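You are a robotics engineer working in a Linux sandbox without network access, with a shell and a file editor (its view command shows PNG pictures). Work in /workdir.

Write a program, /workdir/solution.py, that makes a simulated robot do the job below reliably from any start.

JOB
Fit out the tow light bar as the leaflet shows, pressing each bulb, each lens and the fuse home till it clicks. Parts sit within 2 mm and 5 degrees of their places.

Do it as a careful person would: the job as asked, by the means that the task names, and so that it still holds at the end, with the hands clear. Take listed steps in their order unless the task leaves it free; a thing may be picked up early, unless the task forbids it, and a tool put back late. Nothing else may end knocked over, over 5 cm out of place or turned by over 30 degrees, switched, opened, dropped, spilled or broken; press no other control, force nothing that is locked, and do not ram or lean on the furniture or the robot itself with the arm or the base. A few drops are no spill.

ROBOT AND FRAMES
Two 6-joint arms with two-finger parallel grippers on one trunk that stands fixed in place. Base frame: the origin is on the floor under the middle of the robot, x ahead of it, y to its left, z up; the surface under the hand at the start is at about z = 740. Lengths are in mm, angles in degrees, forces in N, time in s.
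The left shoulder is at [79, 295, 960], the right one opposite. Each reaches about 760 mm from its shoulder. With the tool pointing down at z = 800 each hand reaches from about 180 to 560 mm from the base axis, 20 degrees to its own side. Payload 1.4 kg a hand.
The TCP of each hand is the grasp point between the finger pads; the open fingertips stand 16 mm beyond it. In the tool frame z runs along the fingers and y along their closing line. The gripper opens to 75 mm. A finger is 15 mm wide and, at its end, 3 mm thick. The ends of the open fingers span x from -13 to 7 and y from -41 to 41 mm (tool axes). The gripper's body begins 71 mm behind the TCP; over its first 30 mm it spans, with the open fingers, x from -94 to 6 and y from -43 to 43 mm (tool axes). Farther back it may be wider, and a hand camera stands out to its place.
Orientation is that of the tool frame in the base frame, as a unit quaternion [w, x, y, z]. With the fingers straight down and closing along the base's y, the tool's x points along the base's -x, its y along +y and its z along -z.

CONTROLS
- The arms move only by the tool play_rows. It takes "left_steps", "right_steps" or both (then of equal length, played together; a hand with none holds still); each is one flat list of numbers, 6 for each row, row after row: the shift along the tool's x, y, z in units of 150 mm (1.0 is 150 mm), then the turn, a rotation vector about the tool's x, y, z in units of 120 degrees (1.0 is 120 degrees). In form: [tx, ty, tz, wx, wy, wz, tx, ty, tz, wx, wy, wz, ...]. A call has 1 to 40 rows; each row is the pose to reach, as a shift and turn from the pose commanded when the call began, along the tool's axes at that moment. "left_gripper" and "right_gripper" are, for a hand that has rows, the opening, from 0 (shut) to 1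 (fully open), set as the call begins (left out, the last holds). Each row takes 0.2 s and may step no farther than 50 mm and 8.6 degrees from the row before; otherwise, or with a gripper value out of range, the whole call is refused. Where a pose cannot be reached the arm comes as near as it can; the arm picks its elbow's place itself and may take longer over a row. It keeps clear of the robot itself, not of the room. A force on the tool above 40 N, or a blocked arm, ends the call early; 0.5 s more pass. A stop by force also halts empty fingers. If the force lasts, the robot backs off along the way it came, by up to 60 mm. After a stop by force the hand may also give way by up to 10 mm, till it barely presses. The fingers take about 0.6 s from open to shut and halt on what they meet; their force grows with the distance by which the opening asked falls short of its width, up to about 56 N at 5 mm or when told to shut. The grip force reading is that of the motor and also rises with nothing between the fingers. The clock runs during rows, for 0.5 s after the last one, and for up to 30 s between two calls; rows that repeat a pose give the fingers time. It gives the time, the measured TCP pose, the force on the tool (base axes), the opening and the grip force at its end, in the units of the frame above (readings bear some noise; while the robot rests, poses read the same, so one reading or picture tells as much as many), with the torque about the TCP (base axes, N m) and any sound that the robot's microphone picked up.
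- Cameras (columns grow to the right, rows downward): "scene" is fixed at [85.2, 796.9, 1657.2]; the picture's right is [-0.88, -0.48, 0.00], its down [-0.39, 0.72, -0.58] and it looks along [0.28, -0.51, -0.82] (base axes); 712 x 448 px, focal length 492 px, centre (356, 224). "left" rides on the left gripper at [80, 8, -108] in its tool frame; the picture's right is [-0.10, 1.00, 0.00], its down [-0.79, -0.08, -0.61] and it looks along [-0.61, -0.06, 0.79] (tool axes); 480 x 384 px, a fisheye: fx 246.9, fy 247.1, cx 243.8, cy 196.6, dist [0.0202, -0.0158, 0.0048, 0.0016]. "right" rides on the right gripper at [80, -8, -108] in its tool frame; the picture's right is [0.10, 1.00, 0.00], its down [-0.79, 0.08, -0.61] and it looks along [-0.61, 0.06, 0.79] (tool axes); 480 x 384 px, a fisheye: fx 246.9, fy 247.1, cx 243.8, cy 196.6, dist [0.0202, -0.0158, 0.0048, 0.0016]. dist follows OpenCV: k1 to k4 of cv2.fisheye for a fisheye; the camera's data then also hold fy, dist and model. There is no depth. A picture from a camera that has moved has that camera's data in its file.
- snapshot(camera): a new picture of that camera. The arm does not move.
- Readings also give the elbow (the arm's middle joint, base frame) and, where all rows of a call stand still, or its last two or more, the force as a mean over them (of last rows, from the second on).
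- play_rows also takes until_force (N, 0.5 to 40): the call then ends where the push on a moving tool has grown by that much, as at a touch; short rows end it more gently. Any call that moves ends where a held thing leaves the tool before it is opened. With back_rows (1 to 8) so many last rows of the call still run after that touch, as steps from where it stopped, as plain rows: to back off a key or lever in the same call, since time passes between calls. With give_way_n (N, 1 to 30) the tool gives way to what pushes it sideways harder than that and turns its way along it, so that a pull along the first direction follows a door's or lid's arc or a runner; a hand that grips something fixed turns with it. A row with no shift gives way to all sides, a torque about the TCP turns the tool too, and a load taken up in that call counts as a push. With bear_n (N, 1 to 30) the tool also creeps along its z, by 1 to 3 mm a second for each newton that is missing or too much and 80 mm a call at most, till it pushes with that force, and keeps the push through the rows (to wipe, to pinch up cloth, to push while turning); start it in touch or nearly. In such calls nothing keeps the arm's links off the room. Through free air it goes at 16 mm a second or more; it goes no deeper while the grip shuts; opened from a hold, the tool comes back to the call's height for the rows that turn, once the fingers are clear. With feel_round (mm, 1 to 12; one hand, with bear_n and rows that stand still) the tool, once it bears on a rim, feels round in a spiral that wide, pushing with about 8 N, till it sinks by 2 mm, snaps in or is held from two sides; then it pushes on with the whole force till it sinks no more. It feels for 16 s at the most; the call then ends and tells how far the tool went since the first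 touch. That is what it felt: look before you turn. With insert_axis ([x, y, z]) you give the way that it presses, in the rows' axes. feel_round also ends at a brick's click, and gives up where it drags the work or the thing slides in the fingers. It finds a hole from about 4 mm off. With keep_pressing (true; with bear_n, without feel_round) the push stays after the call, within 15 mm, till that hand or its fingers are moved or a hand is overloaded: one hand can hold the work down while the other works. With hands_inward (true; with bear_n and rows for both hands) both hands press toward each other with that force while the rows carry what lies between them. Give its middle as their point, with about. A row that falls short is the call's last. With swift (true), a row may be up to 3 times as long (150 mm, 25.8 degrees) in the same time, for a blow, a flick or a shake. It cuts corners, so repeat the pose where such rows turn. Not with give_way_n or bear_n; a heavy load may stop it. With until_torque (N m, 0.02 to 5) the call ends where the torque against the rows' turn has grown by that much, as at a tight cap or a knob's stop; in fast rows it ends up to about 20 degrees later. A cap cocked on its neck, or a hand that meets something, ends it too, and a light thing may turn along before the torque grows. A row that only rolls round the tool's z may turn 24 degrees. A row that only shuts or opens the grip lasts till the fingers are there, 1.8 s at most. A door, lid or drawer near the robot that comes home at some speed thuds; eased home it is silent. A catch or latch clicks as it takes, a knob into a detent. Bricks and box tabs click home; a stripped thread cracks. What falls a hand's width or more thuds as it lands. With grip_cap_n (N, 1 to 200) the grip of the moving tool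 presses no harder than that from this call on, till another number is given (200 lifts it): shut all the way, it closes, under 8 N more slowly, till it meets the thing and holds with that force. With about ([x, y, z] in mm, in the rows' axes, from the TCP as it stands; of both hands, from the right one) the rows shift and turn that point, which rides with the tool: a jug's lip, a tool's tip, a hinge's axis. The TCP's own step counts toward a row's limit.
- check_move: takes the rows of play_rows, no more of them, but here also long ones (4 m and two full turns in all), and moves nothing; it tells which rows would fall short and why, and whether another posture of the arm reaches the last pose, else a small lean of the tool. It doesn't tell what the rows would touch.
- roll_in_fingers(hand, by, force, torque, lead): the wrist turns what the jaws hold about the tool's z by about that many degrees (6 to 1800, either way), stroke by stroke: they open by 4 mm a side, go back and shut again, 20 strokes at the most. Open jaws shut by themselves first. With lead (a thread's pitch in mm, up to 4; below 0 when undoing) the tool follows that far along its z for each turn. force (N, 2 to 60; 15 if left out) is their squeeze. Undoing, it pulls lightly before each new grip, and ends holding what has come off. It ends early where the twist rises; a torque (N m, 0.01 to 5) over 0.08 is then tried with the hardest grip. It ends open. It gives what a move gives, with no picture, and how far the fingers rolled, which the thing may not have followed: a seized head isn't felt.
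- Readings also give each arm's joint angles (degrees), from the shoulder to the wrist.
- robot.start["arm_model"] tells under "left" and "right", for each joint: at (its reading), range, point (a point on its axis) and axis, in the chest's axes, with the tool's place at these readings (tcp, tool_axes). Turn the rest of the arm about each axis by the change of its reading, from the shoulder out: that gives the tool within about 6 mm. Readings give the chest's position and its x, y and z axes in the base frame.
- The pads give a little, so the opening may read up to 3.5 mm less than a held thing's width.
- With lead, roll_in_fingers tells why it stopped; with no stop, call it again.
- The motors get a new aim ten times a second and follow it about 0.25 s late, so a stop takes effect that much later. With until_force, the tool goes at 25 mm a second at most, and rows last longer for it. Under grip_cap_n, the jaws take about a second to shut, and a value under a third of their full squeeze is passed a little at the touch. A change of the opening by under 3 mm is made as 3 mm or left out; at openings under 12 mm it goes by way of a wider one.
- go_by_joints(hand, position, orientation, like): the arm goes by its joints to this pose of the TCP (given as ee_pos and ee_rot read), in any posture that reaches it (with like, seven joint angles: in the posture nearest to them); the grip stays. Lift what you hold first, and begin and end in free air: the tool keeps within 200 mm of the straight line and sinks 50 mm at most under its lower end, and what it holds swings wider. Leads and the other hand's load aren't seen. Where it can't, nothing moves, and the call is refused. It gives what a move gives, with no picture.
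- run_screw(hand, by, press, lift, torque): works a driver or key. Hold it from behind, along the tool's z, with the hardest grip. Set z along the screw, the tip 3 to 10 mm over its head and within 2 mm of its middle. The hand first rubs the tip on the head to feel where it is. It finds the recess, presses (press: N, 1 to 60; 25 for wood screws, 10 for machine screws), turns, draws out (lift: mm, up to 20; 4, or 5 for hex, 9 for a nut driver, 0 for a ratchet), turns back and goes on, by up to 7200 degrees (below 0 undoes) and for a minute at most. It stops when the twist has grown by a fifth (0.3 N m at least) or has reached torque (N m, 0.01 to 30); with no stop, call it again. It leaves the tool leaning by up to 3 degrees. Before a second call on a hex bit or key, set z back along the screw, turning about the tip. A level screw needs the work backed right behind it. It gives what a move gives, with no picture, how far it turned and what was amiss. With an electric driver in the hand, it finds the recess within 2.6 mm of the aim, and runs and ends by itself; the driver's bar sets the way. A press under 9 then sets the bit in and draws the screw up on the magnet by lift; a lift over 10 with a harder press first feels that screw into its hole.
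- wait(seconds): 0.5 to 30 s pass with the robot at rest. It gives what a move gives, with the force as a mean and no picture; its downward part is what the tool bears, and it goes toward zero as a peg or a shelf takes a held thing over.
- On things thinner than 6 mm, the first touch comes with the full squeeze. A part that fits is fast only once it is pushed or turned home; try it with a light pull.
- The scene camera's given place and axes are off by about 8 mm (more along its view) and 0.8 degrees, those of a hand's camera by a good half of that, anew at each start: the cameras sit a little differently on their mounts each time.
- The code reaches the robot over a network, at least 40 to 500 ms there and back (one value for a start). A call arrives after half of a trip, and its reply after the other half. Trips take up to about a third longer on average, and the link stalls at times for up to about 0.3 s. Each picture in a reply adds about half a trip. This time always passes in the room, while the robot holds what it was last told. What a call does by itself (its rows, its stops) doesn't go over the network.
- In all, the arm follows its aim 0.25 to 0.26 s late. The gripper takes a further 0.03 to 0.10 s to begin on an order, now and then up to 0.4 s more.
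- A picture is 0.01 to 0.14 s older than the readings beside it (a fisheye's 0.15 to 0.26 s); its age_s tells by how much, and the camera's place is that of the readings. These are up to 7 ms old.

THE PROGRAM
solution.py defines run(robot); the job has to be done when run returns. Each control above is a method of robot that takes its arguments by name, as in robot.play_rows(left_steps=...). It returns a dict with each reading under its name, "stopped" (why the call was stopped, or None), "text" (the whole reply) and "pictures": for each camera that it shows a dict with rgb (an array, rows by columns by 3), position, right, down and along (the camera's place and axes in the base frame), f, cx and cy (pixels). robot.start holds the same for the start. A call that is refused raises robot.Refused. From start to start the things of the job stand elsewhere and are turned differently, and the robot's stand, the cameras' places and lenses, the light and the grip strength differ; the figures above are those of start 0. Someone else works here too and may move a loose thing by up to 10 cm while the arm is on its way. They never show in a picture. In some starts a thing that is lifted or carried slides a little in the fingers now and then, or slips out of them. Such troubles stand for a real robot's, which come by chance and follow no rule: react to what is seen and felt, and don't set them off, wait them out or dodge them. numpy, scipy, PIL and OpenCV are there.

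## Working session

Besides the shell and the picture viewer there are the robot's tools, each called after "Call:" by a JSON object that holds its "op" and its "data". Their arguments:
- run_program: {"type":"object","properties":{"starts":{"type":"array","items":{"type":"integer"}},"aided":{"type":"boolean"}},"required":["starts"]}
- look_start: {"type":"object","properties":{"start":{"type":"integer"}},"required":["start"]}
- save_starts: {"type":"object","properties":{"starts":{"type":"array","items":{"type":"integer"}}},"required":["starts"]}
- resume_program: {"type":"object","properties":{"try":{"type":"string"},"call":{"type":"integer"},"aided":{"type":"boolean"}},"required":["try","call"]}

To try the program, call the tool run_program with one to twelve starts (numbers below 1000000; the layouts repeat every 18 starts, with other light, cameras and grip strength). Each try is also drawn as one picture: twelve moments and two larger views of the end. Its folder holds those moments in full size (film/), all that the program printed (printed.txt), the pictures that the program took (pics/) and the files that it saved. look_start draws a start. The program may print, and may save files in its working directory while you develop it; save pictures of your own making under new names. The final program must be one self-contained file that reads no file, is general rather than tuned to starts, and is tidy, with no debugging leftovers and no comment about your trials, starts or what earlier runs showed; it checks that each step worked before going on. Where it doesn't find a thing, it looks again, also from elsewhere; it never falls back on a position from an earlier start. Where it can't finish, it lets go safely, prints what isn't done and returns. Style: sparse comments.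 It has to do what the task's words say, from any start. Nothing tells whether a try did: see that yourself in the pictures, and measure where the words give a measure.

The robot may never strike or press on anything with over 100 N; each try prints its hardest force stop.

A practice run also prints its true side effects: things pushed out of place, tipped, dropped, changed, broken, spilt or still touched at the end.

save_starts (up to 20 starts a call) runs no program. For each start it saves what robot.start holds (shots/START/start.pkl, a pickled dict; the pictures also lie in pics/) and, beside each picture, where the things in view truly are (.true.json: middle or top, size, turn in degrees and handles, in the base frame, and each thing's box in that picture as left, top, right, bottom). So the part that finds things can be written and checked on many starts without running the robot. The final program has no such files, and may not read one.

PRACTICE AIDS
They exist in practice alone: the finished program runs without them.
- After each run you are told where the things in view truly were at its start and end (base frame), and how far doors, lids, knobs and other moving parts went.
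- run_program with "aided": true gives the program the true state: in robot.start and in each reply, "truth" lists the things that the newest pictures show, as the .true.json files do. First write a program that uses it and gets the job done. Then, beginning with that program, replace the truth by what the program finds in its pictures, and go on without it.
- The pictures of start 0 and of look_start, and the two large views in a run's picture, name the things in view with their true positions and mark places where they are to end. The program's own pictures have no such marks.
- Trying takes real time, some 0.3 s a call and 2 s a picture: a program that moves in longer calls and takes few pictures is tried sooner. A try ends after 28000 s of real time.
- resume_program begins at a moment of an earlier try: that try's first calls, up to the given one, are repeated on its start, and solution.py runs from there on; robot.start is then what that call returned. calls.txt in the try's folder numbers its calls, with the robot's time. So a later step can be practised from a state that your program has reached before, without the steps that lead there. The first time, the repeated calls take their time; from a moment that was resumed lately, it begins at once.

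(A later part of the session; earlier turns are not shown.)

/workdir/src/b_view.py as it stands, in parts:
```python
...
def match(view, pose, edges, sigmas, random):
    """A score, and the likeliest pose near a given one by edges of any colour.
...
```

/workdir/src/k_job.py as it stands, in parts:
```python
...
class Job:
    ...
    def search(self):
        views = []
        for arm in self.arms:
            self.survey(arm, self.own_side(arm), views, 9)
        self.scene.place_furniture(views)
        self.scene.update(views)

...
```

```bash
cd /workdir && head -5 runs/034_start311/calls.txt | cut -c1-300; grep -n -i "snap\b\|heard\|click" runs/034_start311/calls.txt | grep -v snapshot | cut -c1-200 | head -20; ls runs/034_start311/pics | head -8; cat x11.py 2>/dev/null || cat src/x11.py; cat src/g_scene.py
```

```text
1 4.5 s play_rows
2 8.2 s play_rows
3 8.3 s snapshot
4 8.5 s snapshot
5 12.0 s play_rows
000_left.json
000_left.png
000_right.json
000_right.png
000_scene.json
000_scene.png
004_left.json
004_left.png
# experiment (resumed): a cup sits cocked on socket 5
_init0 = Job.__init__
def init0(self, robot):
    robot.start["pictures"] = {side: robot.robot.snapshot(camera=side)["pictures"][side] for side in ("left", "right")}
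    _init0(self, robot)
Job.__init__ = init0
_begin = Job.begin
def begin(self):
    _begin(self)
    self.steps = [self.steps[0][4:]]
    self.planner.rescuing = lambda steps: Move(np.inf)
    note("FIN", self.finish(self.steps[0][0], self.arms[0]))
    return True
Job.begin = begin


# --------------------------------------------------------------- the scene

TABLE_X, TABLE_Y = (-395.0, 330.0), (-640.0, 600.0)
TABLE = Solid(np.eye(4), TABLE_X, TABLE_Y, (-50, 0))
CELL = 2.0
RACK, LEAFLET = ((-20, 20), (-152.5, 152.5)), ((0, 40), (-216, 216))
RACK_TOP, LEAFLET_LEAN = 19.0, 30 * DEG


def robot_body(base):
    """The robot's mounting plate and shoulders."""
    return [Solid(base, (-200, 165), (-445, 445), (845, 905))] + [
        Solid(base @ shift(60, y), *rod(75, 900, 1020)) for y in (-297, 297)]


def table_grid(step, z):
    return np.stack(np.broadcast_arrays(np.arange(*TABLE_X, step)[:, None], np.arange(*TABLE_Y, step), z), -1)


def sharpness(eyes, points):
    """How well a place is seen: 1 from 250 mm straight above."""
    distance = norm(eyes - points, axis=-1)
    return ((eyes - points)[..., 2] / distance).clip(0) ** 2 * 250 / distance.clip(150)


def room(tools, balls, solids):
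    """How near the balls come to any solid, for each pose of the tool."""
    points = apply(tools, balls[..., :3])
    radii = np.broadcast_to(balls[..., 3], points.shape[:-1])
    gaps = np.full(len(points), 60.0)
    for solid in solids:
        near = solid.distance(tools[:, :3, 3] - 100 * tools[:, :3, 2]) < 200
        gaps[near] = np.minimum(gaps[near], (solid.distance(points[near]) - radii[near]).min(axis=-1))
    return gaps


def plan_view(view, z):
    """The table from above as log colours over that of the wood, and where that is known."""
    pixels = view.pixels(table_grid(CELL, z))
    tone, known = np.log(view.colours(pixels).clip(0) + 12), view.is_free(pixels)
    wood = np.log(np.median(view.rgb[view.free > 0], axis=0) + 12) if view.free.any() else 0
    return tone - wood, known


def peaks(score, least, apart):
    top = cv2.dilate(score, np.ones((2 * int(apart / CELL) + 1,) * 2))
    _, _, _, middles = cv2.connectedComponentsWithStats(((score == top) & (score > least)).astype(np.uint8))
    return middles[1:, ::-1].round().astype(int)


def ring_contrast(plan, known, radius):
    grey, total = (plan @ COOL).astype(np.float32), 0
    for way in circle(1 / CELL, 24)[:, :2]:
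        inner, outer = (tuple(-np.round(way * r).astype(int)) for r in (radius - 1, radius + 3))
        step = (np.roll(grey, inner, (0, 1)) - np.roll(grey, outer, (0, 1))).clip(-0.1, 0.2)
        total = total + step * np.roll(known, outer, (0, 1)) / (24 * 0.2)
    return total


def fit_part(kind, views, pose, reaches, freedom=12.0):
    sigma = [freedom, freedom, 1.0, kind.wobble, kind.wobble, 0.4 if kind.sideways else 0.001]
    return Fit(views, pose, kind.outline, sigma, reaches, 6.0)


def is_overturned(view, place):
    """Whether a cup shows its even, matt underside rather than its patchy mirror."""
    rings = (circle(7, 32, 17), np.vstack([circle(radius, 32, 17) for radius in (13, 15.5, 18)]))
    hole, face = (np.log(view.colours(view.pixels(ring + place * (1, 1, 0))).clip(0) + 12) @ COOL for ring in rings)
    dark, bright = np.percentile(face, (10, 90))
    return dark - np.median(hole) > bright - dark - 0.3


def spot_parts(view, kinds):
    """Guesses at the parts that a view of the bare table shows."""
    level = 15.0
    plan, known = plan_view(view, level)
    grid = table_grid(CELL, level)
    known &= sharpness(view.pose[:3, 3], grid) > 0.12
    for kind in kinds:
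        if kind.tint is None:
            spots = peaks(ring_contrast(plan, known, kind.width / 2), 0.35, 16)
        else:
            patches = cv2.morphologyEx(np.uint8(plan @ kind.tint > 0.65), cv2.MORPH_CLOSE, np.ones((3, 3))) * known
            radii = CELL * cv2.distanceTransform(patches, cv2.DIST_L2, 5)
            spots = [spot for spot in peaks(radii, kind.blob[0], 12) if radii[tuple(spot)] < kind.blob[1]]
        for spot in spots:
            x, y, _ = view.on_level(view.pixels(grid[tuple(spot)]), kind.rest + 3)
            yaws = np.arange(0, 360, 45) * DEG if kind.sideways else [0]
            fit = max((fit_part(kind, [view], kind.resting(x, y, yaw), (7, 4, 2.5, 2)) for yaw in yaws),
                      key=lambda fit: fit.hits)
            if fit.share > 0.25:
                yield Part(kind, fit.pose)


def match_board(evidence, extents, margin, yaws):
    """Where a rectangle fits best on a plan of evidence for it."""
    span = np.arange(-250, 251, CELL)
    cells = np.stack(np.broadcast_arrays(span[:, None], span, 0), -1)
    best = (-np.inf, None)
    for yaw in yaws:
        inside = Solid(spin(yaw), *extents, (-99, 99)).distance(cells)
        behind = (cells @ spin(yaw)[:3, 0] > extents[0][1]) & (margin > 20)
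        kernel = (inside < 0) - 1.0 * ((inside >= 0) & (inside < margin) & ~behind)
        score = cv2.filter2D(evidence, -1, kernel, borderType=cv2.BORDER_CONSTANT)
        at = np.unravel_index(np.argmax(score), score.shape)
        best = max(best, (score[at] / np.sum(inside < 0), shift(*table_grid(CELL, 0)[at]) @ spin(yaw)), key=lambda b: b[0])
    return best[1] if best[0] > 0.35 else None


class Scene:
    def __init__(self, robot_base):
        self.robot_base = robot_base
        self.rack = self.leaflet = None
        self.loose, self.fitted = [], []
        self.kinds = list(KINDS)    # those looked for

    def expect_fallen(self, kind):
        self.kinds += [other for other in FALLEN if other.upright is kind.upright and other not in self.kinds]

    def furniture(self):
        here = np.eye(4)
        solids = [Solid(here, BAR_X, BAR_Y, (0, BAR_TOP), 6),
                  Solid(shift(*HOLDER[:2]), (-7.5, 7.5), (-17.5, 17.5), (0, HOLDER[2]))] + robot_body(self.robot_base)
        solids += [Solid(shift(y=y), (-66, 55), (-15, 15), (0, 13)) for y in (190, -230)]
        for socket in SOCKETS:
            solids += [Solid(shift(*socket), *rod(31, 0, RING_Z + 3)), Solid(shift(*socket), *rod(9.6, 0, SOCKET_TOP))]
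        if self.rack is not None:
            solids.append(Solid(self.rack, *RACK, (0, RACK_TOP)))
        if self.leaflet is not None:
            solids.append(Solid(self.leaflet @ frame(rot([0, LEAFLET_LEAN, 0])), (-4, 180), (-220, 220), (-4, 305)))
        return solids

    def obstacles(self, but=None):
        unknown = [Solid(np.eye(4), (80, 400), (-450, 450), (0, 270))] if self.leaflet is None else []
        return self.furniture() + unknown + self.parts(but)

    def parts(self, but=None):
        return [solid for part in self.loose + self.fitted if part is not but for solid in part.solids()]

    def bare(self, view):
        """The view with only those pixels left that would show the bare table."""
        rows, columns = np.indices(view.free.shape)[:, ::2, ::2]
        ground = view.on_level(np.stack([columns, rows], -1) + 0.5, 0)
        keep = TABLE.distance(ground) < 0.1
        for solid in self.furniture() + [solid for part in self.fitted for solid in part.solids()]:
            keep[keep] = ~solid.hides(view.pose[:3, 3], ground[keep], 1.5)
        view = copy.copy(view)
        view.free = view.free & keep.repeat(2, axis=0).repeat(2, axis=1)
        return view

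    def place_furniture(self, views):
        known, self.rack, self.leaflet = (self.rack, self.leaflet), None, None
        tan = pale = weight = 0
        for view in map(self.bare, views):
            (high, shown), (low, _) = plan_view(view, RACK_TOP), plan_view(view, 0)
            trust = shown * sharpness(view.pose[:3, 3], table_grid(CELL, 0)) ** 2
            tan = tan + trust * ((high[..., 0] > 0.3) & (np.abs(high[..., 2] - high[..., 0]) < 0.3))
            pale = pale + trust * (low[..., 2] > 0.65)
            weight = weight + trust
        behind = table_grid(CELL, 0)[..., 0] > BAR_X[1]
        found = (match_board(tan / (weight + 1e-3), RACK, 8, np.arange(-30, 30.1, 1) * DEG),
                 match_board(pale / (weight + 1e-3) * behind, LEAFLET, 25, np.arange(-30, 30.1, 1.5) * DEG))
        self.rack, self.leaflet = (old if new is None else new for old, new in zip(known, found))

    def shown(self, view, part):
        """The share of a part's outline that stands out against the bare table."""
        edges = apply(part.pose, part.kind.outline(view, part.pose)[:, :3])
        shown = view.is_free(view.pixels(edges))
        for other in self.loose:
            if other.belief > 1 and 30 < norm(other.place - part.place) < 150:
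                for solid in other.solids():
                    shown &= ~solid.hides(view.pose[:3, 3], edges)
        return shown.mean()

    def update(self, views):
        """Adds what the views show, and weighs each loose part by how well its outline fits."""
        views = [self.bare(view) for view in views]
        spotted = [list(spot_parts(view, self.kinds)) for view in views]
        for guess in itertools.chain(*spotted):
            if not any(part.is_like(guess) for part in self.loose):
                self.loose.append(copy.copy(guess))
        for part in self.loose:
            belief, part.clarity = min(part.belief, 1.5), 0.0
            for view, guesses in zip(views, spotted):
                sharp = min(sharpness(view.pose[:3, 3], part.place), 0.8)
                shown = self.shown(view, part) if sharp > 0.1 and not part.on_bar else 0
                if shown > 0.3:
                    starts = [part.pose] + [guess.pose for guess in guesses if part.is_like(guess)]
                    fit = max((fit_part(part.kind, [view], start, (5, 3, 2, 2), 4.0) for start in starts),
                              key=lambda fit: fit.hits)
                    if CUP_OVERTURNED in self.kinds and part.kind in (CUP, CUP_OVERTURNED) and shown > 0.7:
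                        fit.share *= is_overturned(view, fit.pose[:3, 3]) == (part.kind is CUP_OVERTURNED)
                    belief += 6 * (fit.share / shown - 0.38) * shown * min(sharp / 0.3, 1)
                    if fit.share / shown > 0.4 and fit.share * sharp > max(part.clarity, 0.1):
                        part.clarity, part.pose = fit.share * sharp, fit.pose
            part.belief = belief
        parts, self.loose = self.loose, []
        for part in sorted(parts, key=lambda part: -part.belief):
            if part.belief > 0.3 and not any(part.overlaps(other) for other in self.loose):
                self.loose.append(part)
```

```bash
cd /workdir && awk '$4=="snapshot" && $2>600 && $2<1100 {printf "%s:%s ", $1, $2}' runs/034_start311/calls.txt; echo; ls runs/034_start311/pics/*.png | sed -n '90,175p' | xargs -n1 basename | tr '\n' ' '
```

```text
299:605.8 309:622.0 317:633.8 320:648.6 332:664.2 336:672.1 348:689.6 363:728.2 371:740.0 376:751.7 390:769.8 401:784.0 416:804.9 431:825.1 447:845.9 460:862.0 480:890.7 488:903.8 490:907.9 492:912.3 494:926.2 508:947.2 516:959.0 521:974.0 528:984.1 532:991.6 543:1005.7 561:1036.5 573:1061.0 575:1063.5 577:1066.1 579:1069.7 589:1086.2 598:1099.0 
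1129_right.png 1134_left.png 1137_left.png 1139_left.png 1141_left.png 1143_left.png 1145_left.png 1147_left.png 1149_left.png 1151_left.png 1154_right.png 1157_right.png 1159_right.png 1161_right.png 1163_right.png 1165_right.png 1167_right.png 1169_right.png 116_right.png 1171_right.png 1176_left.png 1178_left.png 1180_left.png 1182_left.png 1184_left.png 1187_left.png 1190_left.png 1192_left.png 1194_left.png 1197_right.png 1199_right.png 119_right.png 1201_right.png 1204_right.png 1206_right.png 1208_right.png 1210_right.png 1213_right.png 1215_right.png 127_right.png 132_right.png 143_right.png 154_right.png 159_right.png 164_left.png 172_left.png 176_left.png 182_left.png 191_left.png 196_left.png 199_left.png 208_left.png 213_left.png 221_left.png 226_left.png 232_right.png 244_right.png 248_right.png 258_right.png 263_right.png 266_right.png 279_right.png 288_right.png 294_left.png 305_left.png 309_left.png 324_right.png 339_left.png 349_left.png 357_left.png 361_left.png 373_left.png 377_left.png 390_left.png 406_right.png 414_right.png 419_right.png 434_right.png 445_right.png 461_right.png 476_right.png 493_right.png 506_right.png 527_right.png 535_right.png 537_right.png 
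```

```bash
cd /workdir && cat > sheet.py <<'EOF'
import sys, glob, re, cv2, numpy as np
run, a, b, out = sys.argv[1], int(sys.argv[2]), int(sys.argv[3]), sys.argv[4]
files = sorted((int(re.search(r'/(\d+)_', f.split('pics')[1])[1]), f) for f in glob.glob(f'runs/{run}/pics/*.png'))
ims = []
for n, f in files:
    if a <= n <= b and 'scene' not in f:
        im = cv2.imread(f); cv2.putText(im, f.split('/')[-1], (5, 20), 0, 0.7, (0, 255, 255), 2); ims.append(im)
cols = 4
while len(ims) % cols: ims.append(np.zeros_like(ims[0]))
cv2.imwrite(out, np.vstack([np.hstack(ims[i:i+cols]) for i in range(0, len(ims), cols)]))
print(len(ims))
EOF
python sheet.py 034_start311 461 640 /tmp/s1.png; sed -n '555,625p' runs/034_start311/calls.txt | tr '\n' ';'
```

```text
24
555 1020.9 s play_rows;556 1022.5 s play_rows;557 1027.6 s play_rows;558 1029.8 s play_rows;559 1035.3 s play_rows;560 1036.4 s play_rows;561 1036.5 s snapshot;562 1038.0 s play_rows;563 1039.1 s play_rows;564 1041.3 s play_rows;565 1043.5 s play_rows;566 1045.3 s play_rows;567 1047.2 s play_rows;568 1049.1 s play_rows;569 1051.6 s play_rows;570 1053.2 s play_rows;571 1054.8 s play_rows;572 1060.9 s play_rows;573 1061.0 s snapshot;574 1063.4 s play_rows;575 1063.5 s snapshot;576 1065.9 s play_rows;577 1066.1 s snapshot;578 1069.6 s play_rows;579 1069.7 s snapshot;580 1071.0 s play_rows;581 1072.9 s play_rows;582 1074.5 s play_rows;583 1075.5 s play_rows;584 1078.0 s play_rows;585 1079.8 s play_rows;586 1081.0 s play_rows;587 1082.7 s play_rows;588 1086.1 s play_rows;589 1086.2 s snapshot;590 1088.4 s play_rows;591 1090.2 s play_rows;592 1091.2 s play_rows;593 1092.3 s play_rows;594 1093.9 s play_rows;595 1095.6 s play_rows;596 1097.2 s play_rows;597 1098.8 s play_rows;598 1099.0 s snapshot;599 1104.0 s play_rows;600 1104.1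 s snapshot;601 1106.0 s play_rows;602 1107.6 s play_rows;603 1108.7 s play_rows;604 1110.3 s play_rows;605 1111.3 s play_rows;606 1112.4 s play_rows;607 1114.8 s play_rows;608 1117.0 s play_rows;609 1118.0 s play_rows;610 1118.1 s snapshot;611 1120.0 s play_rows;612 1124.4 s play_rows;613 1126.1 s play_rows;614 1126.2 s snapshot;615 1127.9 s play_rows;616 1128.9 s play_rows;617 1129.9 s play_rows;618 1130.9 s play_rows;619 1132.0 s play_rows;620 1133.4 s play_rows;621 1134.6 s play_rows;622 1135.9 s play_rows;623 1137.1 s play_rows;624 1138.2 s play_rows;625 1139.8 s play_rows;
```

View /tmp/s1.png

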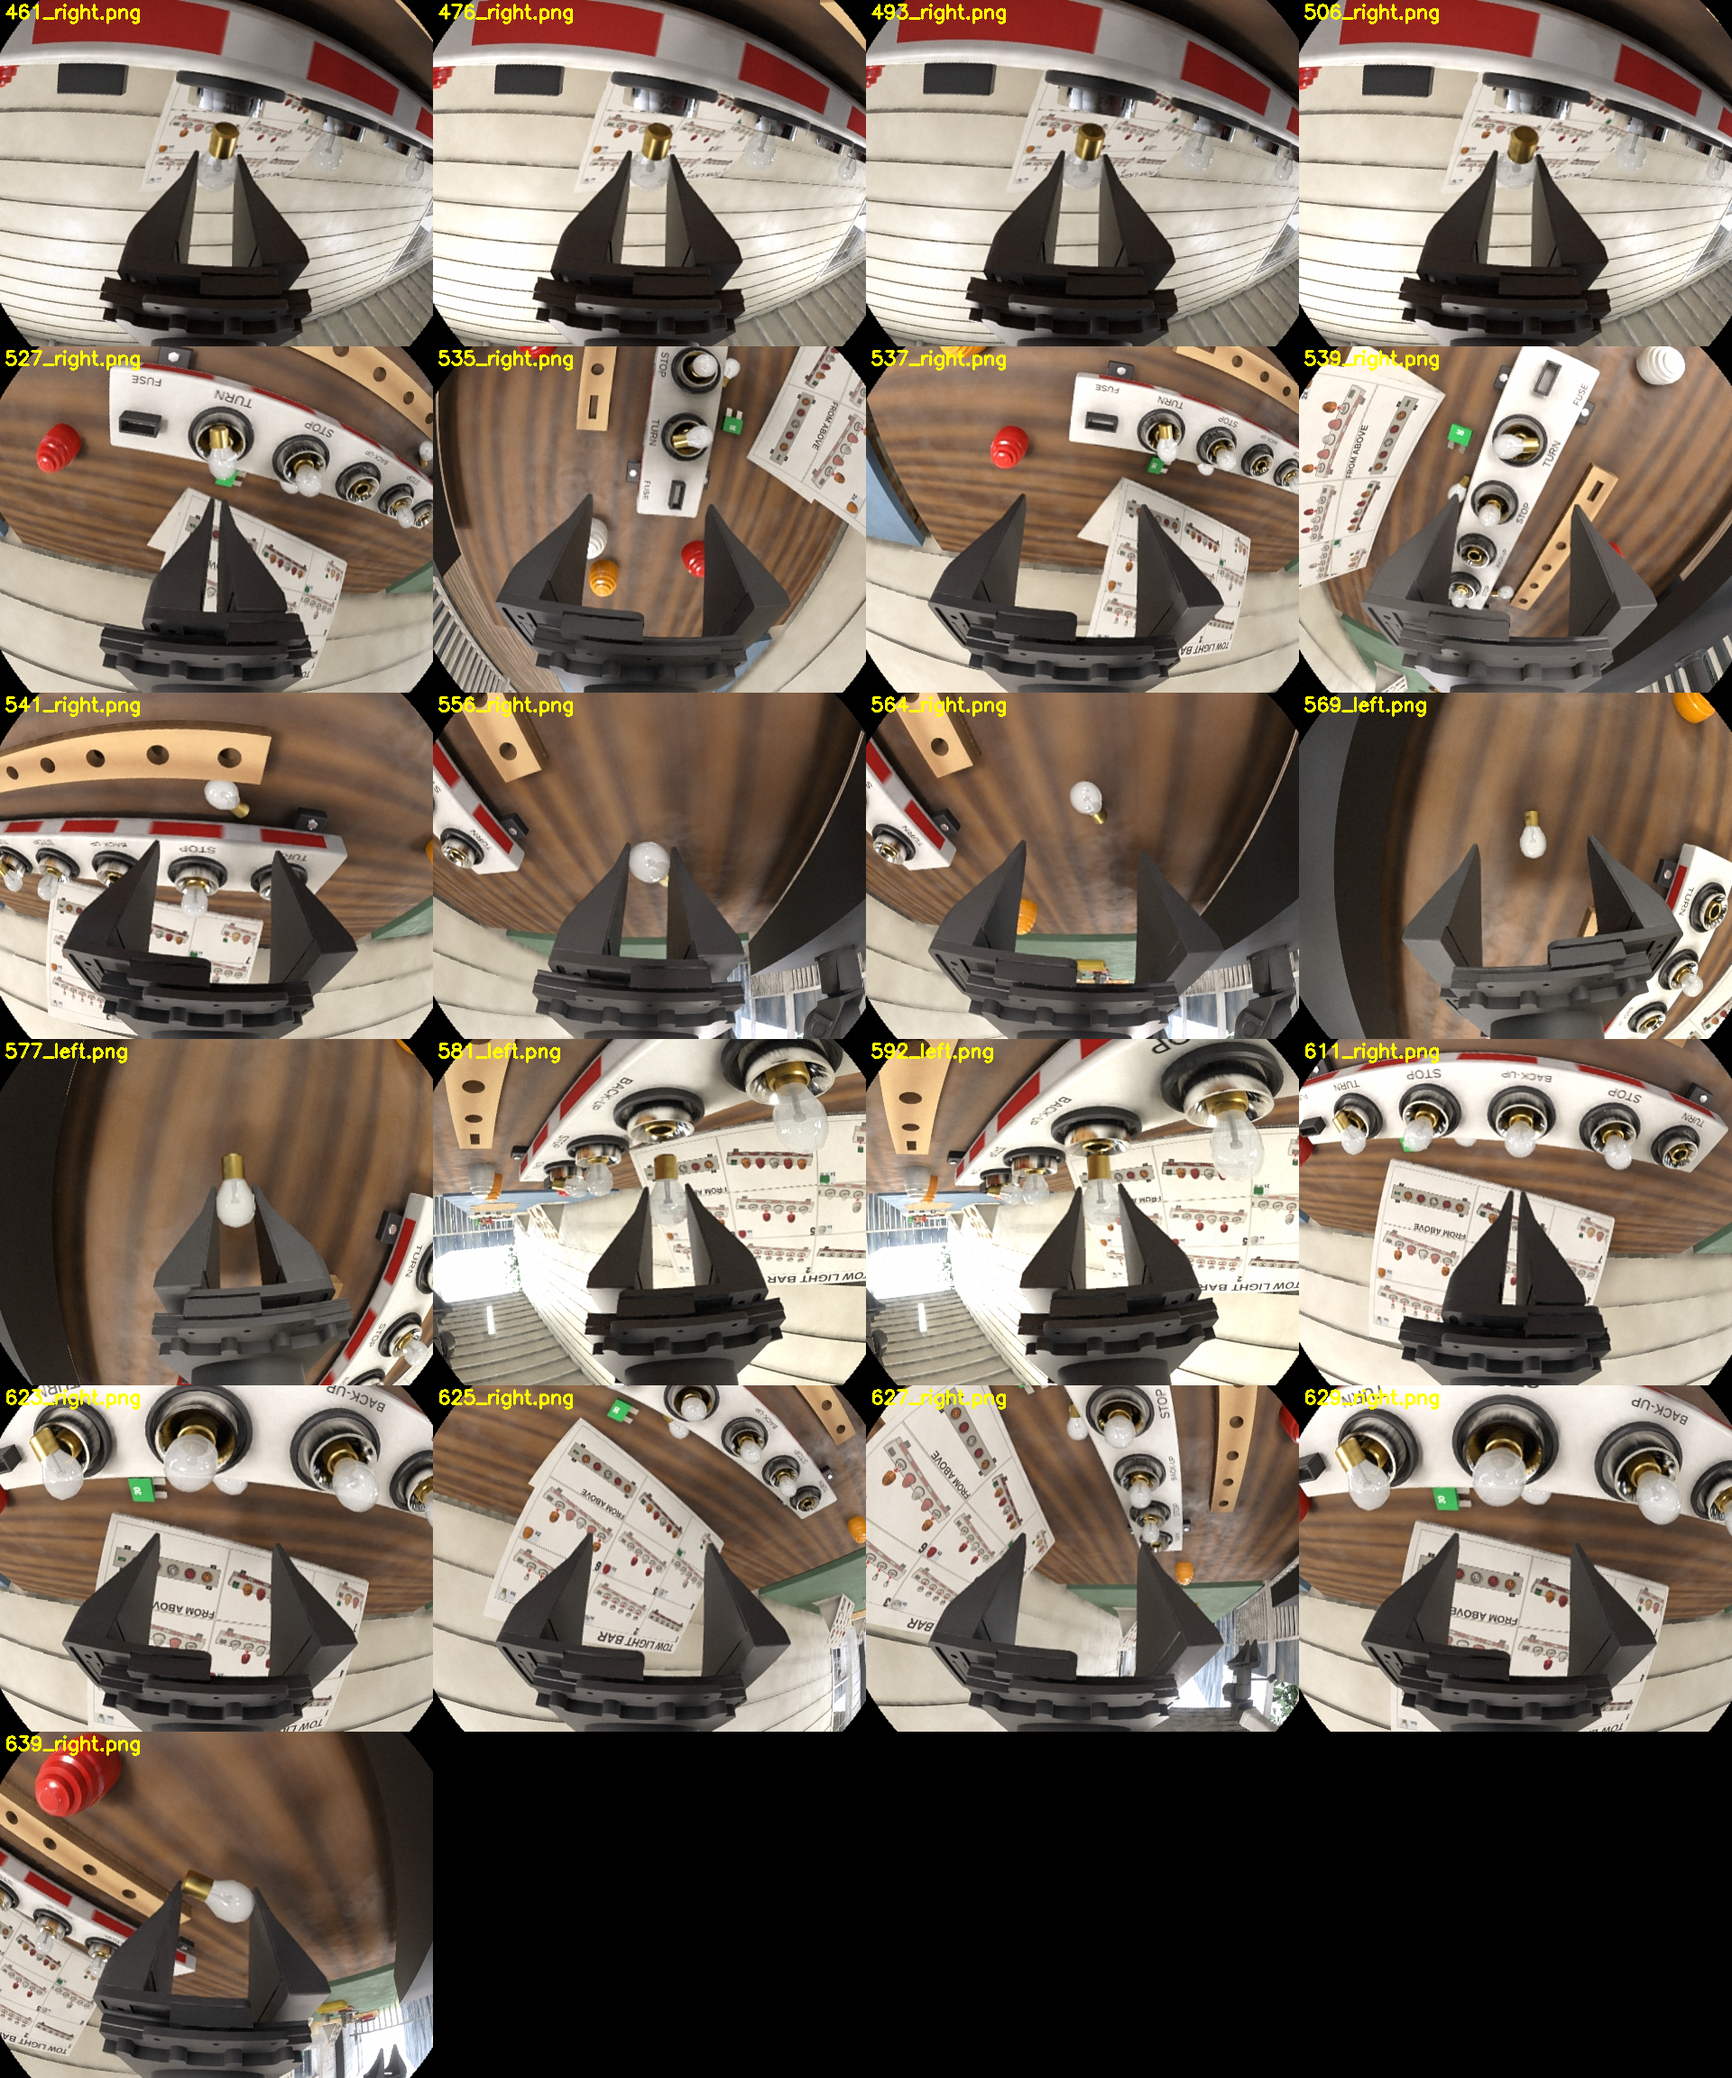

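```bash
cd /workdir && ls runs | sed 's/_start.*//' | sort | uniq -c | tail -22 | tr '\n' ';'; echo; grep -n "MOVE bulb" -A32 runs/033_start203/log.txt | sed -n 1,70p | cut -c1-170
```

```text
      1 013;      1 014;      9 015;      1 016;      4 017;     10 018;      3 019;      4 020;     12 021;     12 022;     12 023;     10 024;     12 025;     12 026;      6 027;      6 028;      6 029;      6 030;      1 031;      1 032;     12 033;     12 034;
129:247 MOVE bulb [-260.8 266.9 12.2] left 9.80 [-195.0 180.0 12.5] 28.00
130-250 bar 38 0.73 [-0.7 -0.5 -0.6]
131-250 hover 3.40 55.79
132-250 take [-1.3 -1.0 0.3] 3.40 55.79
133-254 at [0.1 -0.1 -0.6]
134-255 width 24.30
135-260 bar 137 0.63 [0.3 1.0 1.0]
136-268 bar 128 0.62 [-1.1 -1.8 0.2]
137:268 MOVE bulb [-193.6 180.9 12.1] left 0.54 bulb 2 49.00
138-271 bar 131 0.52 [-1.4 -1.1 -0.0]
139-271 hover 2.88 48.83
140-271 take [-0.3 -0.0 0.6] 2.88 48.83
141-276 at [0.1 -0.7 -0.5]
142-277 width 23.80
143-280 held [0.8 0.1 0.6] [-0.7 0.0 1.0]
144-284 bar 90 0.43 [-0.5 0.1 -1.0]
145-284 held [0.3 0.1 0.2] [-1.1 -0.0 1.6]
146-290  step [0.0 0.0] [-0.2 0.6 53.7] [-0.6 0.2 1.0]
147-291  step [0.0 0.0] [-0.1 0.4 51.0] [-0.7 0.6 0.5]
148-292  step [0.0 0.0] [0.6 -0.0 46.0] [0.2 -0.2 0.4]
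149-292 end [0.6 -0.0 46.0] 0.40
150-296 pressing 2.40 right [17.9 40.1 -50.1 -69.0 0.5 -4.0]
151-300 bar 244 0.64 [0.8 0.8 0.5]
152-304 contact right 16.00 [3.1 1.7 1.9] 6.10
153-305  press 8.00 [-0.4 -0.2 1.3] [0.8 -0.1 8.2] False
154-306  press 12.00 [-0.8 -0.3 0.9] [-0.1 0.2 11.9] False
155-307  press 16.00 [-1.0 -0.9 0.2] [-0.5 -0.9 15.6] False
156-308  press 20.00 [-1.8 -0.4 -0.8] [-0.9 0.8 21.2] True
157:311 MOVE bulb [-95.8 187.7 12.5] left 9.73 [-175.0 280.0 12.5] 12.00
158-314 bar 75 0.53 [-0.5 -0.2 0.3]
159-314 hover 3.34 51.11
160-314 take [0.1 0.4 -0.0] 3.34 51.11
161-320 at [-0.1 0.1 -0.1]
162-321 width 23.90
163-326 bar 141 0.58 [0.2 0.0 -0.4]
164-334 bar 121 0.50 [-0.9 -0.5 0.7]
165:334 MOVE bulb [-175.8 280.1 12.0] left 1.05 bulb 4 49.00
166-337 bar 88 0.56 [0.1 0.4 -0.8]
167-337 hover 2.65 45.71
168-337 take [-0.8 0.4 -0.0] 2.65 45.71
169-341 at [0.0 0.2 1.0]
170-342 width 23.90
171-345 held [1.4 -0.0 1.0] [-0.0 0.0 0.0]
172-349 bar 136 0.43 [-0.5 1.5 -0.4]
173-349 held [0.3 0.0 0.2] [0.9 0.0 -1.3]
174-353  step [0.0 0.0] [-1.0 0.6 54.7] [0.6 -0.6 0.0]
175-354  step [0.0 0.0] [0.5 -1.8 52.5] [-0.1 0.0 -0.4]
176-355  step [0.0 0.0] [0.7 -1.0 47.9] [0.0 1.0 0.4]
177-356  step [0.7 -1.0] [0.5 -1.3 44.6] [-0.8 -0.3 0.4]
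178-356 end [0.5 -1.3 44.6] 0.40
179-360 pressing 1.19 left [-32.9 40.0 -49.5 -55.5 -2.4 5.7]
180-362 bar 177 0.54 [0.5 -0.2 0.2]
181-365 contact left 20.00 [2.4 -1.5 1.5] 4.00
182-366  press 8.00 [-0.2 -1.5 0.6] [-1.1 -0.5 7.0] False
183-367  press 12.00 [-0.7 -0.0 -1.0] [0.8 0.1 10.3] False
184-368  press 16.00 [-1.6 1.0 -2.8] [-0.3 -0.7 13.8] False
185-369  press 20.00 [-1.7 -0.2 -4.7] [0.0 0.6 17.7] True
186:372 MOVE bulb [-75.5 -272.5 12.7] right 9.98 [-215.0 180.0 12.5] 20.00
187-376 bar 159 0.65 [0.4 -0.3 -0.2]
188-376 hover 2.66 36.16
189-376 take [1.1 -0.5 -0.0] 2.66 36.16
190-381 at [0.1 -0.6 -1.2]
191-382 width 25.30
192-387 bar 70 0.58 [0.3 0.3 0.8]
193-396 bar 72 0.59 [-0.5 0.1 -0.3]
194:396 MOVE bulb [-214.1 179.5 12.8] left 0.50 bulb 3 49.00
195-401 bar 143 0.62 [-0.1 0.4 0.1]
196-401 hover 2.26 40.52
197-401 take [0.1 0.0 0.3] 2.26 40.52
198-405 at [0.2 0.7 -0.7]
```

```bash
cd /workdir && cat src/b_view.py src/c_bar.py; cat devtail.py 2>/dev/null || ls src
```

```text
# ------------------------------------------------------------------ vision

GREY = np.array([0.4, 0.45, 0.15])
COOL = np.array([0.0, 0.3, 0.7])


class View:
    """A fisheye picture and the pose that it was taken from."""

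    def __init__(self, picture, pose):
        self.rgb = cv2.GaussianBlur(picture["rgb"].astype(np.float32), (0, 0), 0.6)
        self.focal = np.array([picture["f"], picture["fy"]])
        self.centre = np.array([picture["cx"], picture["cy"]])
        self.dist = np.r_[np.asarray(picture["dist"])[::-1], 1.0]
        self.pose = pose
        rows, columns = np.indices(self.rgb.shape[:2])
        self.free = (np.hypot(columns - self.centre[0], rows - self.centre[1]) < 262).astype(np.uint8)

    def pixels(self, points, pose=np.eye(4)):
        """Where points, given in the frame of a pose, show in the picture."""
        T = inv(self.pose) @ pose
        local = points @ T[:3, :3].T + T[:3, 3]
        off = norm(local[..., :2], axis=-1) + 1e-9
        angle = np.arctan2(off, local[..., 2])
        scale = angle * np.polyval(self.dist, angle ** 2) / off
        return local[..., :2] * scale[..., None] * self.focal + self.centre

    def rays(self, pixels):
        flat = (pixels - self.centre) / self.focal
        bent = norm(flat, axis=-1, keepdims=True) + 1e-9
        angle = bent
        for _ in range(4):
            angle = bent / np.polyval(self.dist, angle ** 2)
        return np.concatenate([flat / bent * np.sin(angle), np.cos(angle)], -1) @ self.pose[:3, :3].T

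    def on_level(self, pixels, z):
        rays, eye = self.rays(pixels), self.pose[:3, 3]
        return eye + rays * (z - eye[2]) / np.minimum(rays[..., 2:], -1e-3)

    def eye(self, pose):
        return (inv(pose) @ self.pose[:, 3])[:3]

    def colours(self, pixels):
        return sample(self.rgb, pixels, cv2.INTER_CUBIC)

    def is_free(self, pixels):
        return sample(self.free, pixels, cv2.INTER_NEAREST) > 0

    def cover(self, points, pose, margin):
        """Marks the convex outline of something in the foreground as hiding what is behind."""
        hull = cv2.convexHull(self.pixels(points, pose).round().astype(np.int32))
        cv2.fillConvexPoly(self.free, hull, 0)
        cv2.polylines(self.free, [hull], True, 0, 2 * margin + 1)


def sample(image, pixels, method):
    grid = pixels.reshape(-1, pixels.shape[-2] if pixels.ndim > 2 else 1, 2).astype(np.float32)
    if not grid.size:
        return np.zeros(pixels.shape[:-1] + image.shape[2:])
    return cv2.remap(image, grid, None, method).reshape(pixels.shape[:-1] + image.shape[2:])


# An edge sample is a row: its point, the direction across it, and the mix of
# red, green and blue that rises in that direction.

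def creases(points, tangents, mix, radius=0.0, face=(0, 0, 0)):
    extra = np.r_[mix, radius, face]
    return np.c_[points, tangents, np.tile(extra, (len(points), 1))]


def straight(a, b, n, mix, **more):
    a, b = np.array(a, float), np.array(b, float)
    points = a + (b - a) * (np.arange(n)[:, None] + 0.5) / n
    return creases(points, np.tile(unit(b - a), (n, 1)), mix, **more)


def round_crease(centre, radius, n, mix, sense=1, bead=0.0):
    ring = circle(1.0, n)
    return creases(centre + radius * ring, sense * np.cross(UP, ring), mix, bead)


def seen_from(eye, table):
    """Edge samples of creases and round beads."""
    points, face = table[:, :3], table[:, 10:13]
    across = unit(np.cross(points - eye, table[:, 3:6]))
    facing = dot(unit(eye - points), face) >= 0.1 * norm(face, axis=1)
    return np.c_[points + across * table[:, 9:10], across, table[:, 6:9]][facing]


def silhouette(eye, points, mix, spacing=2.0):
    """Edge samples round the outline of a convex body."""
    ahead = unit(points.mean(axis=0) - eye)
    across = np.linalg.svd(ahead[None])[2][1:]
    flat = (points - eye) @ across.T / ((points - eye) @ ahead)[:, None]
    hull = points[cv2.convexHull(1000 * flat.astype(np.float32), returnPoints=False).ravel()]
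    steps = np.roll(hull, -1, axis=0) - hull
    lengths = norm(np.cross(steps, ahead), axis=1)
    ends = np.cumsum(lengths)
    at = np.arange(spacing / 2, ends[-1], spacing)
    side = np.searchsorted(ends, at)
    found = hull[side] + steps[side] * (1 - (ends[side] - at) / lengths[side])[:, None]
    out = unit(np.cross(found - eye, steps[side]))
    out *= np.sign(dot(out, found - points.mean(axis=0)))[:, None]
    return np.c_[found, out, np.tile(mix, (len(found), 1))]


def find_edges(view, pose, edges, reach, least):
    """Offsets in pixels to the real edges, their slopes by the pose, and which were found."""
    points, across = edges[:, :3], edges[:, 3:6]
    size = norm(points - view.eye(pose), axis=1, keepdims=True) / view.focal[0]
    steps = np.arange(-reach - 1, reach + 1.01, 0.5)
    lines = view.pixels(points[:, None] + (across * size)[:, None] * steps[:, None], pose)
    profile = dot(view.colours(lines), edges[:, None, 6:9])
    rise, steps = profile[:, 2:] - profile[:, :-2], steps[1:-1]
    best = np.argmax((rise * (1 - 0.3 * np.abs(steps) / reach))[:, 1:-1], axis=1) + 1
    each = np.arange(len(edges))
    before, peak, after = rise[each, best - 1], rise[each, best], rise[each, best + 1]
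    offset = steps[best] + 0.25 * (after - before) / np.maximum(2 * peak - before - after, 1e-3)
    found = (peak > least) & (peak >= np.maximum(before, after)) & view.is_free(lines[each, best + 1])
    return np.where(found, offset, 0), np.c_[across, np.cross(points, across)] / size, found


class Fit:
    """Moves a pose till its outline lies on the edges in the views; sigma is its freedom along the outer axes."""

    def __init__(self, views, pose, outline, sigma, reaches, least=8.0):
        start, axes = pose, np.kron(np.eye(2), pose[:3, :3])
        prior = axes.T @ np.diag(1 / np.square(sigma)) @ axes
        for reach in reaches:
            parts = [find_edges(view, pose, outline(view, pose), reach, least) for view in views]
            offset, slope, found = (np.concatenate(part) for part in zip(*parts))
            offset, slope = offset[found], slope[found]
            drift, step = untwist(inv(start) @ pose), np.zeros(6)
            for scale in np.geomspace(reach / 2, 0.25 + reach / 12, 5):
                weight = 1 / (1 + ((offset - slope @ step) / scale) ** 2) / (0.5 + reach / 4) ** 2
                self.information = slope.T @ (slope * weight[:, None])
                step = np.linalg.solve(self.information + prior, slope.T @ (weight * offset) - prior @ drift)
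            pose = pose @ twist(step)
        self.pose = pose
        self.hits = int(np.sum(np.abs(offset - slope @ step) < 0.7))
        self.share = self.hits / max(len(found), 1)


def match(view, pose, edges, sigmas, random):
    """A score, and the likeliest pose near a given one by edges of any colour.

    The first sigma is the usual error along the outer axes; the others are believed if the picture is clear.
    """
    edges = edges[view.is_free(view.pixels(edges[:, :3], pose))]
    pixel = edges[:, 3:6] * norm(edges[:, :3] - view.eye(pose), axis=1, keepdims=True) / view.focal[0]
    origin, results = shift(*pose[:3, 3]), [(-np.inf, pose)]
    for sigma in sigmas if len(edges) > 10 else ():
        mean, spread = np.zeros(6), np.diag(np.square(sigma))
        for span in (1.2, 0.8, 0.6, 0.6, 0.6):
            trials = random.multivariate_normal(mean, spread, 800)
            poses = origin @ twist(trials) @ inv(origin) @ pose
            outer, inner = (view.colours(view.pixels(apply(poses, edges[:, :3] + way * pixel))) for way in (span, -span))
            contrast = norm(outer - inner, axis=-1) / span
            strength = np.mean(contrast / (contrast + 30), axis=-1)
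            score = 100 * strength - 3 * np.log1p(np.sum((trials / sigmas[0]) ** 2, axis=1) / 4)
            best = np.argsort(-score)[:30]
            mean, spread = trials[best].mean(axis=0), 2 * np.cov(trials[best].T)
        results.append((score[best[0]], origin @ twist(mean) @ inv(origin) @ pose))
    return max(results, key=lambda result: result[0])


# ----------------------------------------------------------------- the bar

PITCH, BAR_TOP, SOCKET_TOP, RING_Z = 85.0, 38.9, 53.8, 41.9
BAR_X, BAR_Y = (-48.3, 37.3), (-279.4, 229.8)
HOLDER = np.array([0.0, -244.8, 53.7])
SOCKETS = np.array([[0, (i - 2) * PITCH, 0] for i in range(5)], float)


def bar_creases():
    rows = []
    front = dict(face=(-1, 0, 0))
    for i, socket in enumerate(SOCKETS):
        rows += [round_crease(socket + RING_Z * UP, 28.16, 24, GREY, sense, 2.77) for sense in (1, -1)]
        rows.append(round_crease(socket + SOCKET_TOP * UP, 6.98, 12, GREY))
        left = 204.8 - 98.81 * i
        stripe = [(-48.2, left, 32.1), (-48.2, left - 64.3, 32.1), (-48.2, left - 64.3, 17.4), (-48.2, left, 17.4)]
        rows += [straight(stripe[k], stripe[(k + 1) % 4], 6 - 2 * (k % 2), -COOL, **front) for k in range(4)]
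    (near, far), (right, left), z = BAR_X, BAR_Y, BAR_TOP - 3
    rows += [straight((far - 3, right + 8, z), (far - 3, left - 8, z), 50, -COOL, radius=3),
             straight((far - 8, left - 3, z), (near + 8, left - 3, z), 10, -COOL, radius=3, face=(0, -1, 0)),
             straight((near + 8, right + 3, z), (far - 8, right + 3, z), 10, -COOL, radius=3, face=(0, 1, 0))]
    block = HOLDER[:2] + np.array([(-7.5, 17.45), (-7.5, -17.45), (7.5, -17.45), (7.5, 17.45)])
    for a, b in zip(block, np.roll(block, -1, axis=0)):
        out, n = np.cross(np.r_[unit(b - a), 0], UP), int(norm(b - a) / 3.4)
        rows += [straight(np.r_[a, BAR_TOP], np.r_[b, BAR_TOP], n, GREY, face=out),
                 straight(np.r_[a, HOLDER[2]], np.r_[b, HOLDER[2]], n, GREY, face=-out)]
    return np.vstack(rows)


BAR_CREASES = bar_creases()


def fit_bar(view, pose, sigma, reaches, solids=()):
    eye = view.eye(pose)
    edges = seen_from(eye, BAR_CREASES)
    keep = view.is_free(view.pixels(edges[:, :3], pose)) & (norm(edges[:, :3] - eye, axis=1) < 520)
    for solid in solids:
        keep &= ~solid.hides(eye, edges[:, :3], 1.0)
    return Fit([view], pose, lambda *_: edges[keep], sigma, reaches)


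def dark_share(view, socket, level):
    """How much of the white floor round a socket is hidden by the dark mirror of a cup."""
    floor = socket + np.vstack([circle(radius, 36, BAR_TOP) for radius in (14, 17, 20)])
    floor = floor[~Solid(shift(*socket), *rod(11, 0, SOCKET_TOP + 1)).hides(view.pose[:3, 3], floor, 2)]
    inside, around = (view.colours(pixels[view.is_free(pixels)])[:, 2]
                      for pixels in map(view.pixels, (floor, socket + circle(35, 48, BAR_TOP))))
    return np.mean(inside < level * np.percentile(around, 75)) if min(len(inside), len(around)) > 15 else 0.0


def ring_pairs(view):
    """Pairs of neighbouring black rings, best first, from a plan view at their height."""
    cell, xs, ys = 2.0, np.arange(-260, 260, 2.0), np.arange(-700, 700, 2.0)
    grid = np.stack(np.broadcast_arrays(xs[:, None], ys, RING_Z), -1)
    plan = (view.colours(view.pixels(grid)) @ COOL).astype(np.float32)
    radius = cell * np.hypot(*(np.indices((37, 37)) - 18))
    ring = -np.exp(-((radius - 28) / 4) ** 2) - 0.7 * (radius < 9)
    match = cv2.matchTemplate(plan, ring.astype(np.float32), cv2.TM_CCOEFF)
    peaks = np.argwhere(match == cv2.dilate(match, np.ones((21, 21))))
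    peaks = peaks[np.argsort(-match[tuple(peaks.T)])[:25]]
    centres, scores = grid[tuple(peaks.T + 18)], match[tuple(peaks.T)]
    pairs = [(min(scores[i], scores[k]), i, k) for i, k in itertools.permutations(range(len(peaks)), 2)
             if 68 < centres[k, 1] - centres[i, 1] < 104 and abs(centres[k, 0] - centres[i, 0]) < 30]
    return [(centres[i], centres[k]) for _, i, k in sorted(pairs, reverse=True)]


def search_bar(view):
    """Fits of the bar, a socket apart from each other, when the view's pose is only roughly known."""
    eye, guesses = view.pose[:3, 3], [np.eye(4)]
    for a, b in ring_pairs(view)[:3]:
        a, b = (eye + (p - eye) * PITCH / norm(b - a) for p in (a, b))
        turn = spin(np.arctan2(a[0] - b[0], b[1] - a[1]))
        guesses += [shift(*a) @ turn @ shift(*-(socket + RING_Z * UP)) for socket in SOCKETS[:4]]
    sigma = [10, 10, 10, 0.05, 0.05, 0.05]
    best = max((fit_bar(view, guess, sigma, (8, 5, 3, 2)) for guess in guesses), key=lambda fit: fit.hits)
    return [fit_bar(view, best.pose @ shift(y=n * PITCH), sigma, (6, 4, 3, 2, 1.5, 1.5)) for n in range(-3, 4)]


import pickle, traceback
np.set_printoptions(linewidth=200, suppress=True, precision=1)
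class Logged:
    def __init__(s, robot):
        s.robot, s.start, s.Refused, s.log = robot, robot.start, robot.Refused, []
    def __getattr__(s, name):
        def call(**kw):
            if JOBS:
                job = JOBS[0]
                STATES[len(s.log)] = dict(loose=[(p.kind.name, p.pose.copy()) for p in job.scene.loose], base=job.scene.robot_base, rack=job.scene.rack, leaflet=job.scene.leaflet,
                    **{a.side: dict(pose=a.pose, aim=a.aim.copy(), q=a.q, fix=a.fix.copy(), mount=a.model.mount(), base=a.model.base, values=a.model.values.copy(), guess=a.model.guess.copy(), load=a.load and (a.load.kind.name, a.load.pose.copy())) for a in job.arms})
            try:
                r = getattr(s.robot, name)(**kw)
            except s.Refused as e:
                s.log.append((name, kw, {'refused': str(e)}))
                raise
            s.log.append((name, kw, r))
            return r
        return call
def fmt(w):
    if isinstance(w, (float, np.floating)): return f'{w:.2f}'
    if isinstance(w, (np.ndarray, list)): return '[' + ' '.join(f'{x:.1f}' for x in np.ravel(w)) + ']'
    return str(w)
LINES = []
def note(*words):
    LINES.append(f'{len(ROBOT.log)} ' + ' '.join(map(fmt, words)))
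JOBS, STATES = [], {}
_init = Job.__init__
def init(self, robot):
    _init(self, robot); JOBS.append(self)
Job.__init__ = init
_run = run
NOTES = {}
def run(robot):
    global ROBOT
    robot = ROBOT = Logged(robot)
    try:
        _run(robot)
    except Exception:
        print(traceback.format_exc()[-1500:])
    finally:
        pickle.dump((robot.start, robot.log), open('calls.pkl', 'wb'))
        open('log.txt', 'w').write('\n'.join(LINES) + '\n')
        pickle.dump(NOTES, open('notes.pkl', 'wb'))
        pickle.dump(STATES, open('states.pkl', 'wb'))
def report(trouble):
    note("TROUBLE", trouble)
```

```bash
cd /workdir && cat > an50.py <<'EOF'
import glob, re, sys, collections, numpy as np
rows = []
for f in sorted(glob.glob('runs/02[2345]_*/log.txt') + glob.glob('runs/03[3-9]_*/log.txt') + glob.glob('runs/04*/log.txt')):
    cur = None
    for l in open(f):
        m = re.match(r'(\d+) MOVE (.*?) \[(.*?)\] (\w+) ([\d.]+) (.*) ([\d.]+)$', l.strip())
        if m:
            cur = None
            if m[2] == sys.argv[1] and not m[6].startswith('['):
                cur = dict(run=f.split('/')[1], n=int(m[1]), lean=float(m[7]), slot=m[6], touches=0, end=None, bars=[], tr=[], held=[], arm=m[4], contact=None, cost=float(m[5]))
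                rows.append(cur)
        elif cur:
            w = l.split()
            if w[1] == 'touch': cur['touches'] += 1
            if w[1] == 'end': cur['end'] = l.split('end')[1].strip()
            if w[1] == 'bar' and not cur['end']: cur['bars'].append((int(w[2]), float(w[3])))
            if w[1] == 'TROUBLE': cur['tr'].append(l.split('TROUBLE')[1].strip())
by = collections.defaultdict(list)
for r in rows:
    if r['end'] or r['touches']: by[int(r['lean'] // 8 * 8)].append(r['touches'])
for k in sorted(by): print(k, len(by[k]), np.bincount(by[k]))
for r in rows:
    if r['touches'] >= 3 or r['lean'] > 68: print(r['run'], r['n'], r['slot'], r['arm'], r['lean'], r['cost'], r['touches'], r['end'], r['bars'][1:], r['tr'])
EOF
python an50.py bulb | cut -c1-230
```

```text
32 1 [1]
40 12 [11  1]
48 48 [44  3  0  1]
56 50 [41  7  2]
64 24 [21  3]
72 7 [4 3]
023_start21 316 bulb 4 left 77.0 3.78 0 [0.6 -0.1 45.7] 0.30 [(124, 0.4)] []
023_start27 366 bulb 1 right 69.0 2.1 0 [0.1 -0.4 43.3] 0.00 [(99, 0.37)] []
023_start32 385 bulb 4 left 77.0 8.96 0 [0.6 0.8 45.1] 0.90 [(114, 0.35)] []
023_start35 260 bulb 4 left 73.0 2.52 1 [-0.7 2.1 45.5] 0.10 [(82, 0.28)] []
024_start27 132 bulb 3 right 73.0 5.99 0 [0.1 -0.4 46.3] 0.90 [(58, 0.25)] []
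024_start32 152 bulb 4 left 77.0 6.26 0 [0.0 -0.5 46.4] -0.20 [(100, 0.26)] []
033_start201 322 bulb 4 left 77.0 4.76 1 [0.7 1.4 43.3] 1.10 [(91, 0.28)] []
033_start204 466 bulb 2 left 69.0 4.23 0 [0.1 -0.4 44.7] 0.40 [(55, 0.37)] []
033_start205 317 bulb 1 right 73.0 5.73 1 [-0.1 -1.0 46.8] 0.80 [(64, 0.25)] []
033_start207 268 bulb 1 right 69.0 2.08 0 [0.1 -0.2 43.7] -0.50 [(75, 0.32)] []
033_start209 308 bulb 1 right 53.0 2.07 3 [0.1 -1.0 45.4] 0.20 [(108, 0.5)] []
```

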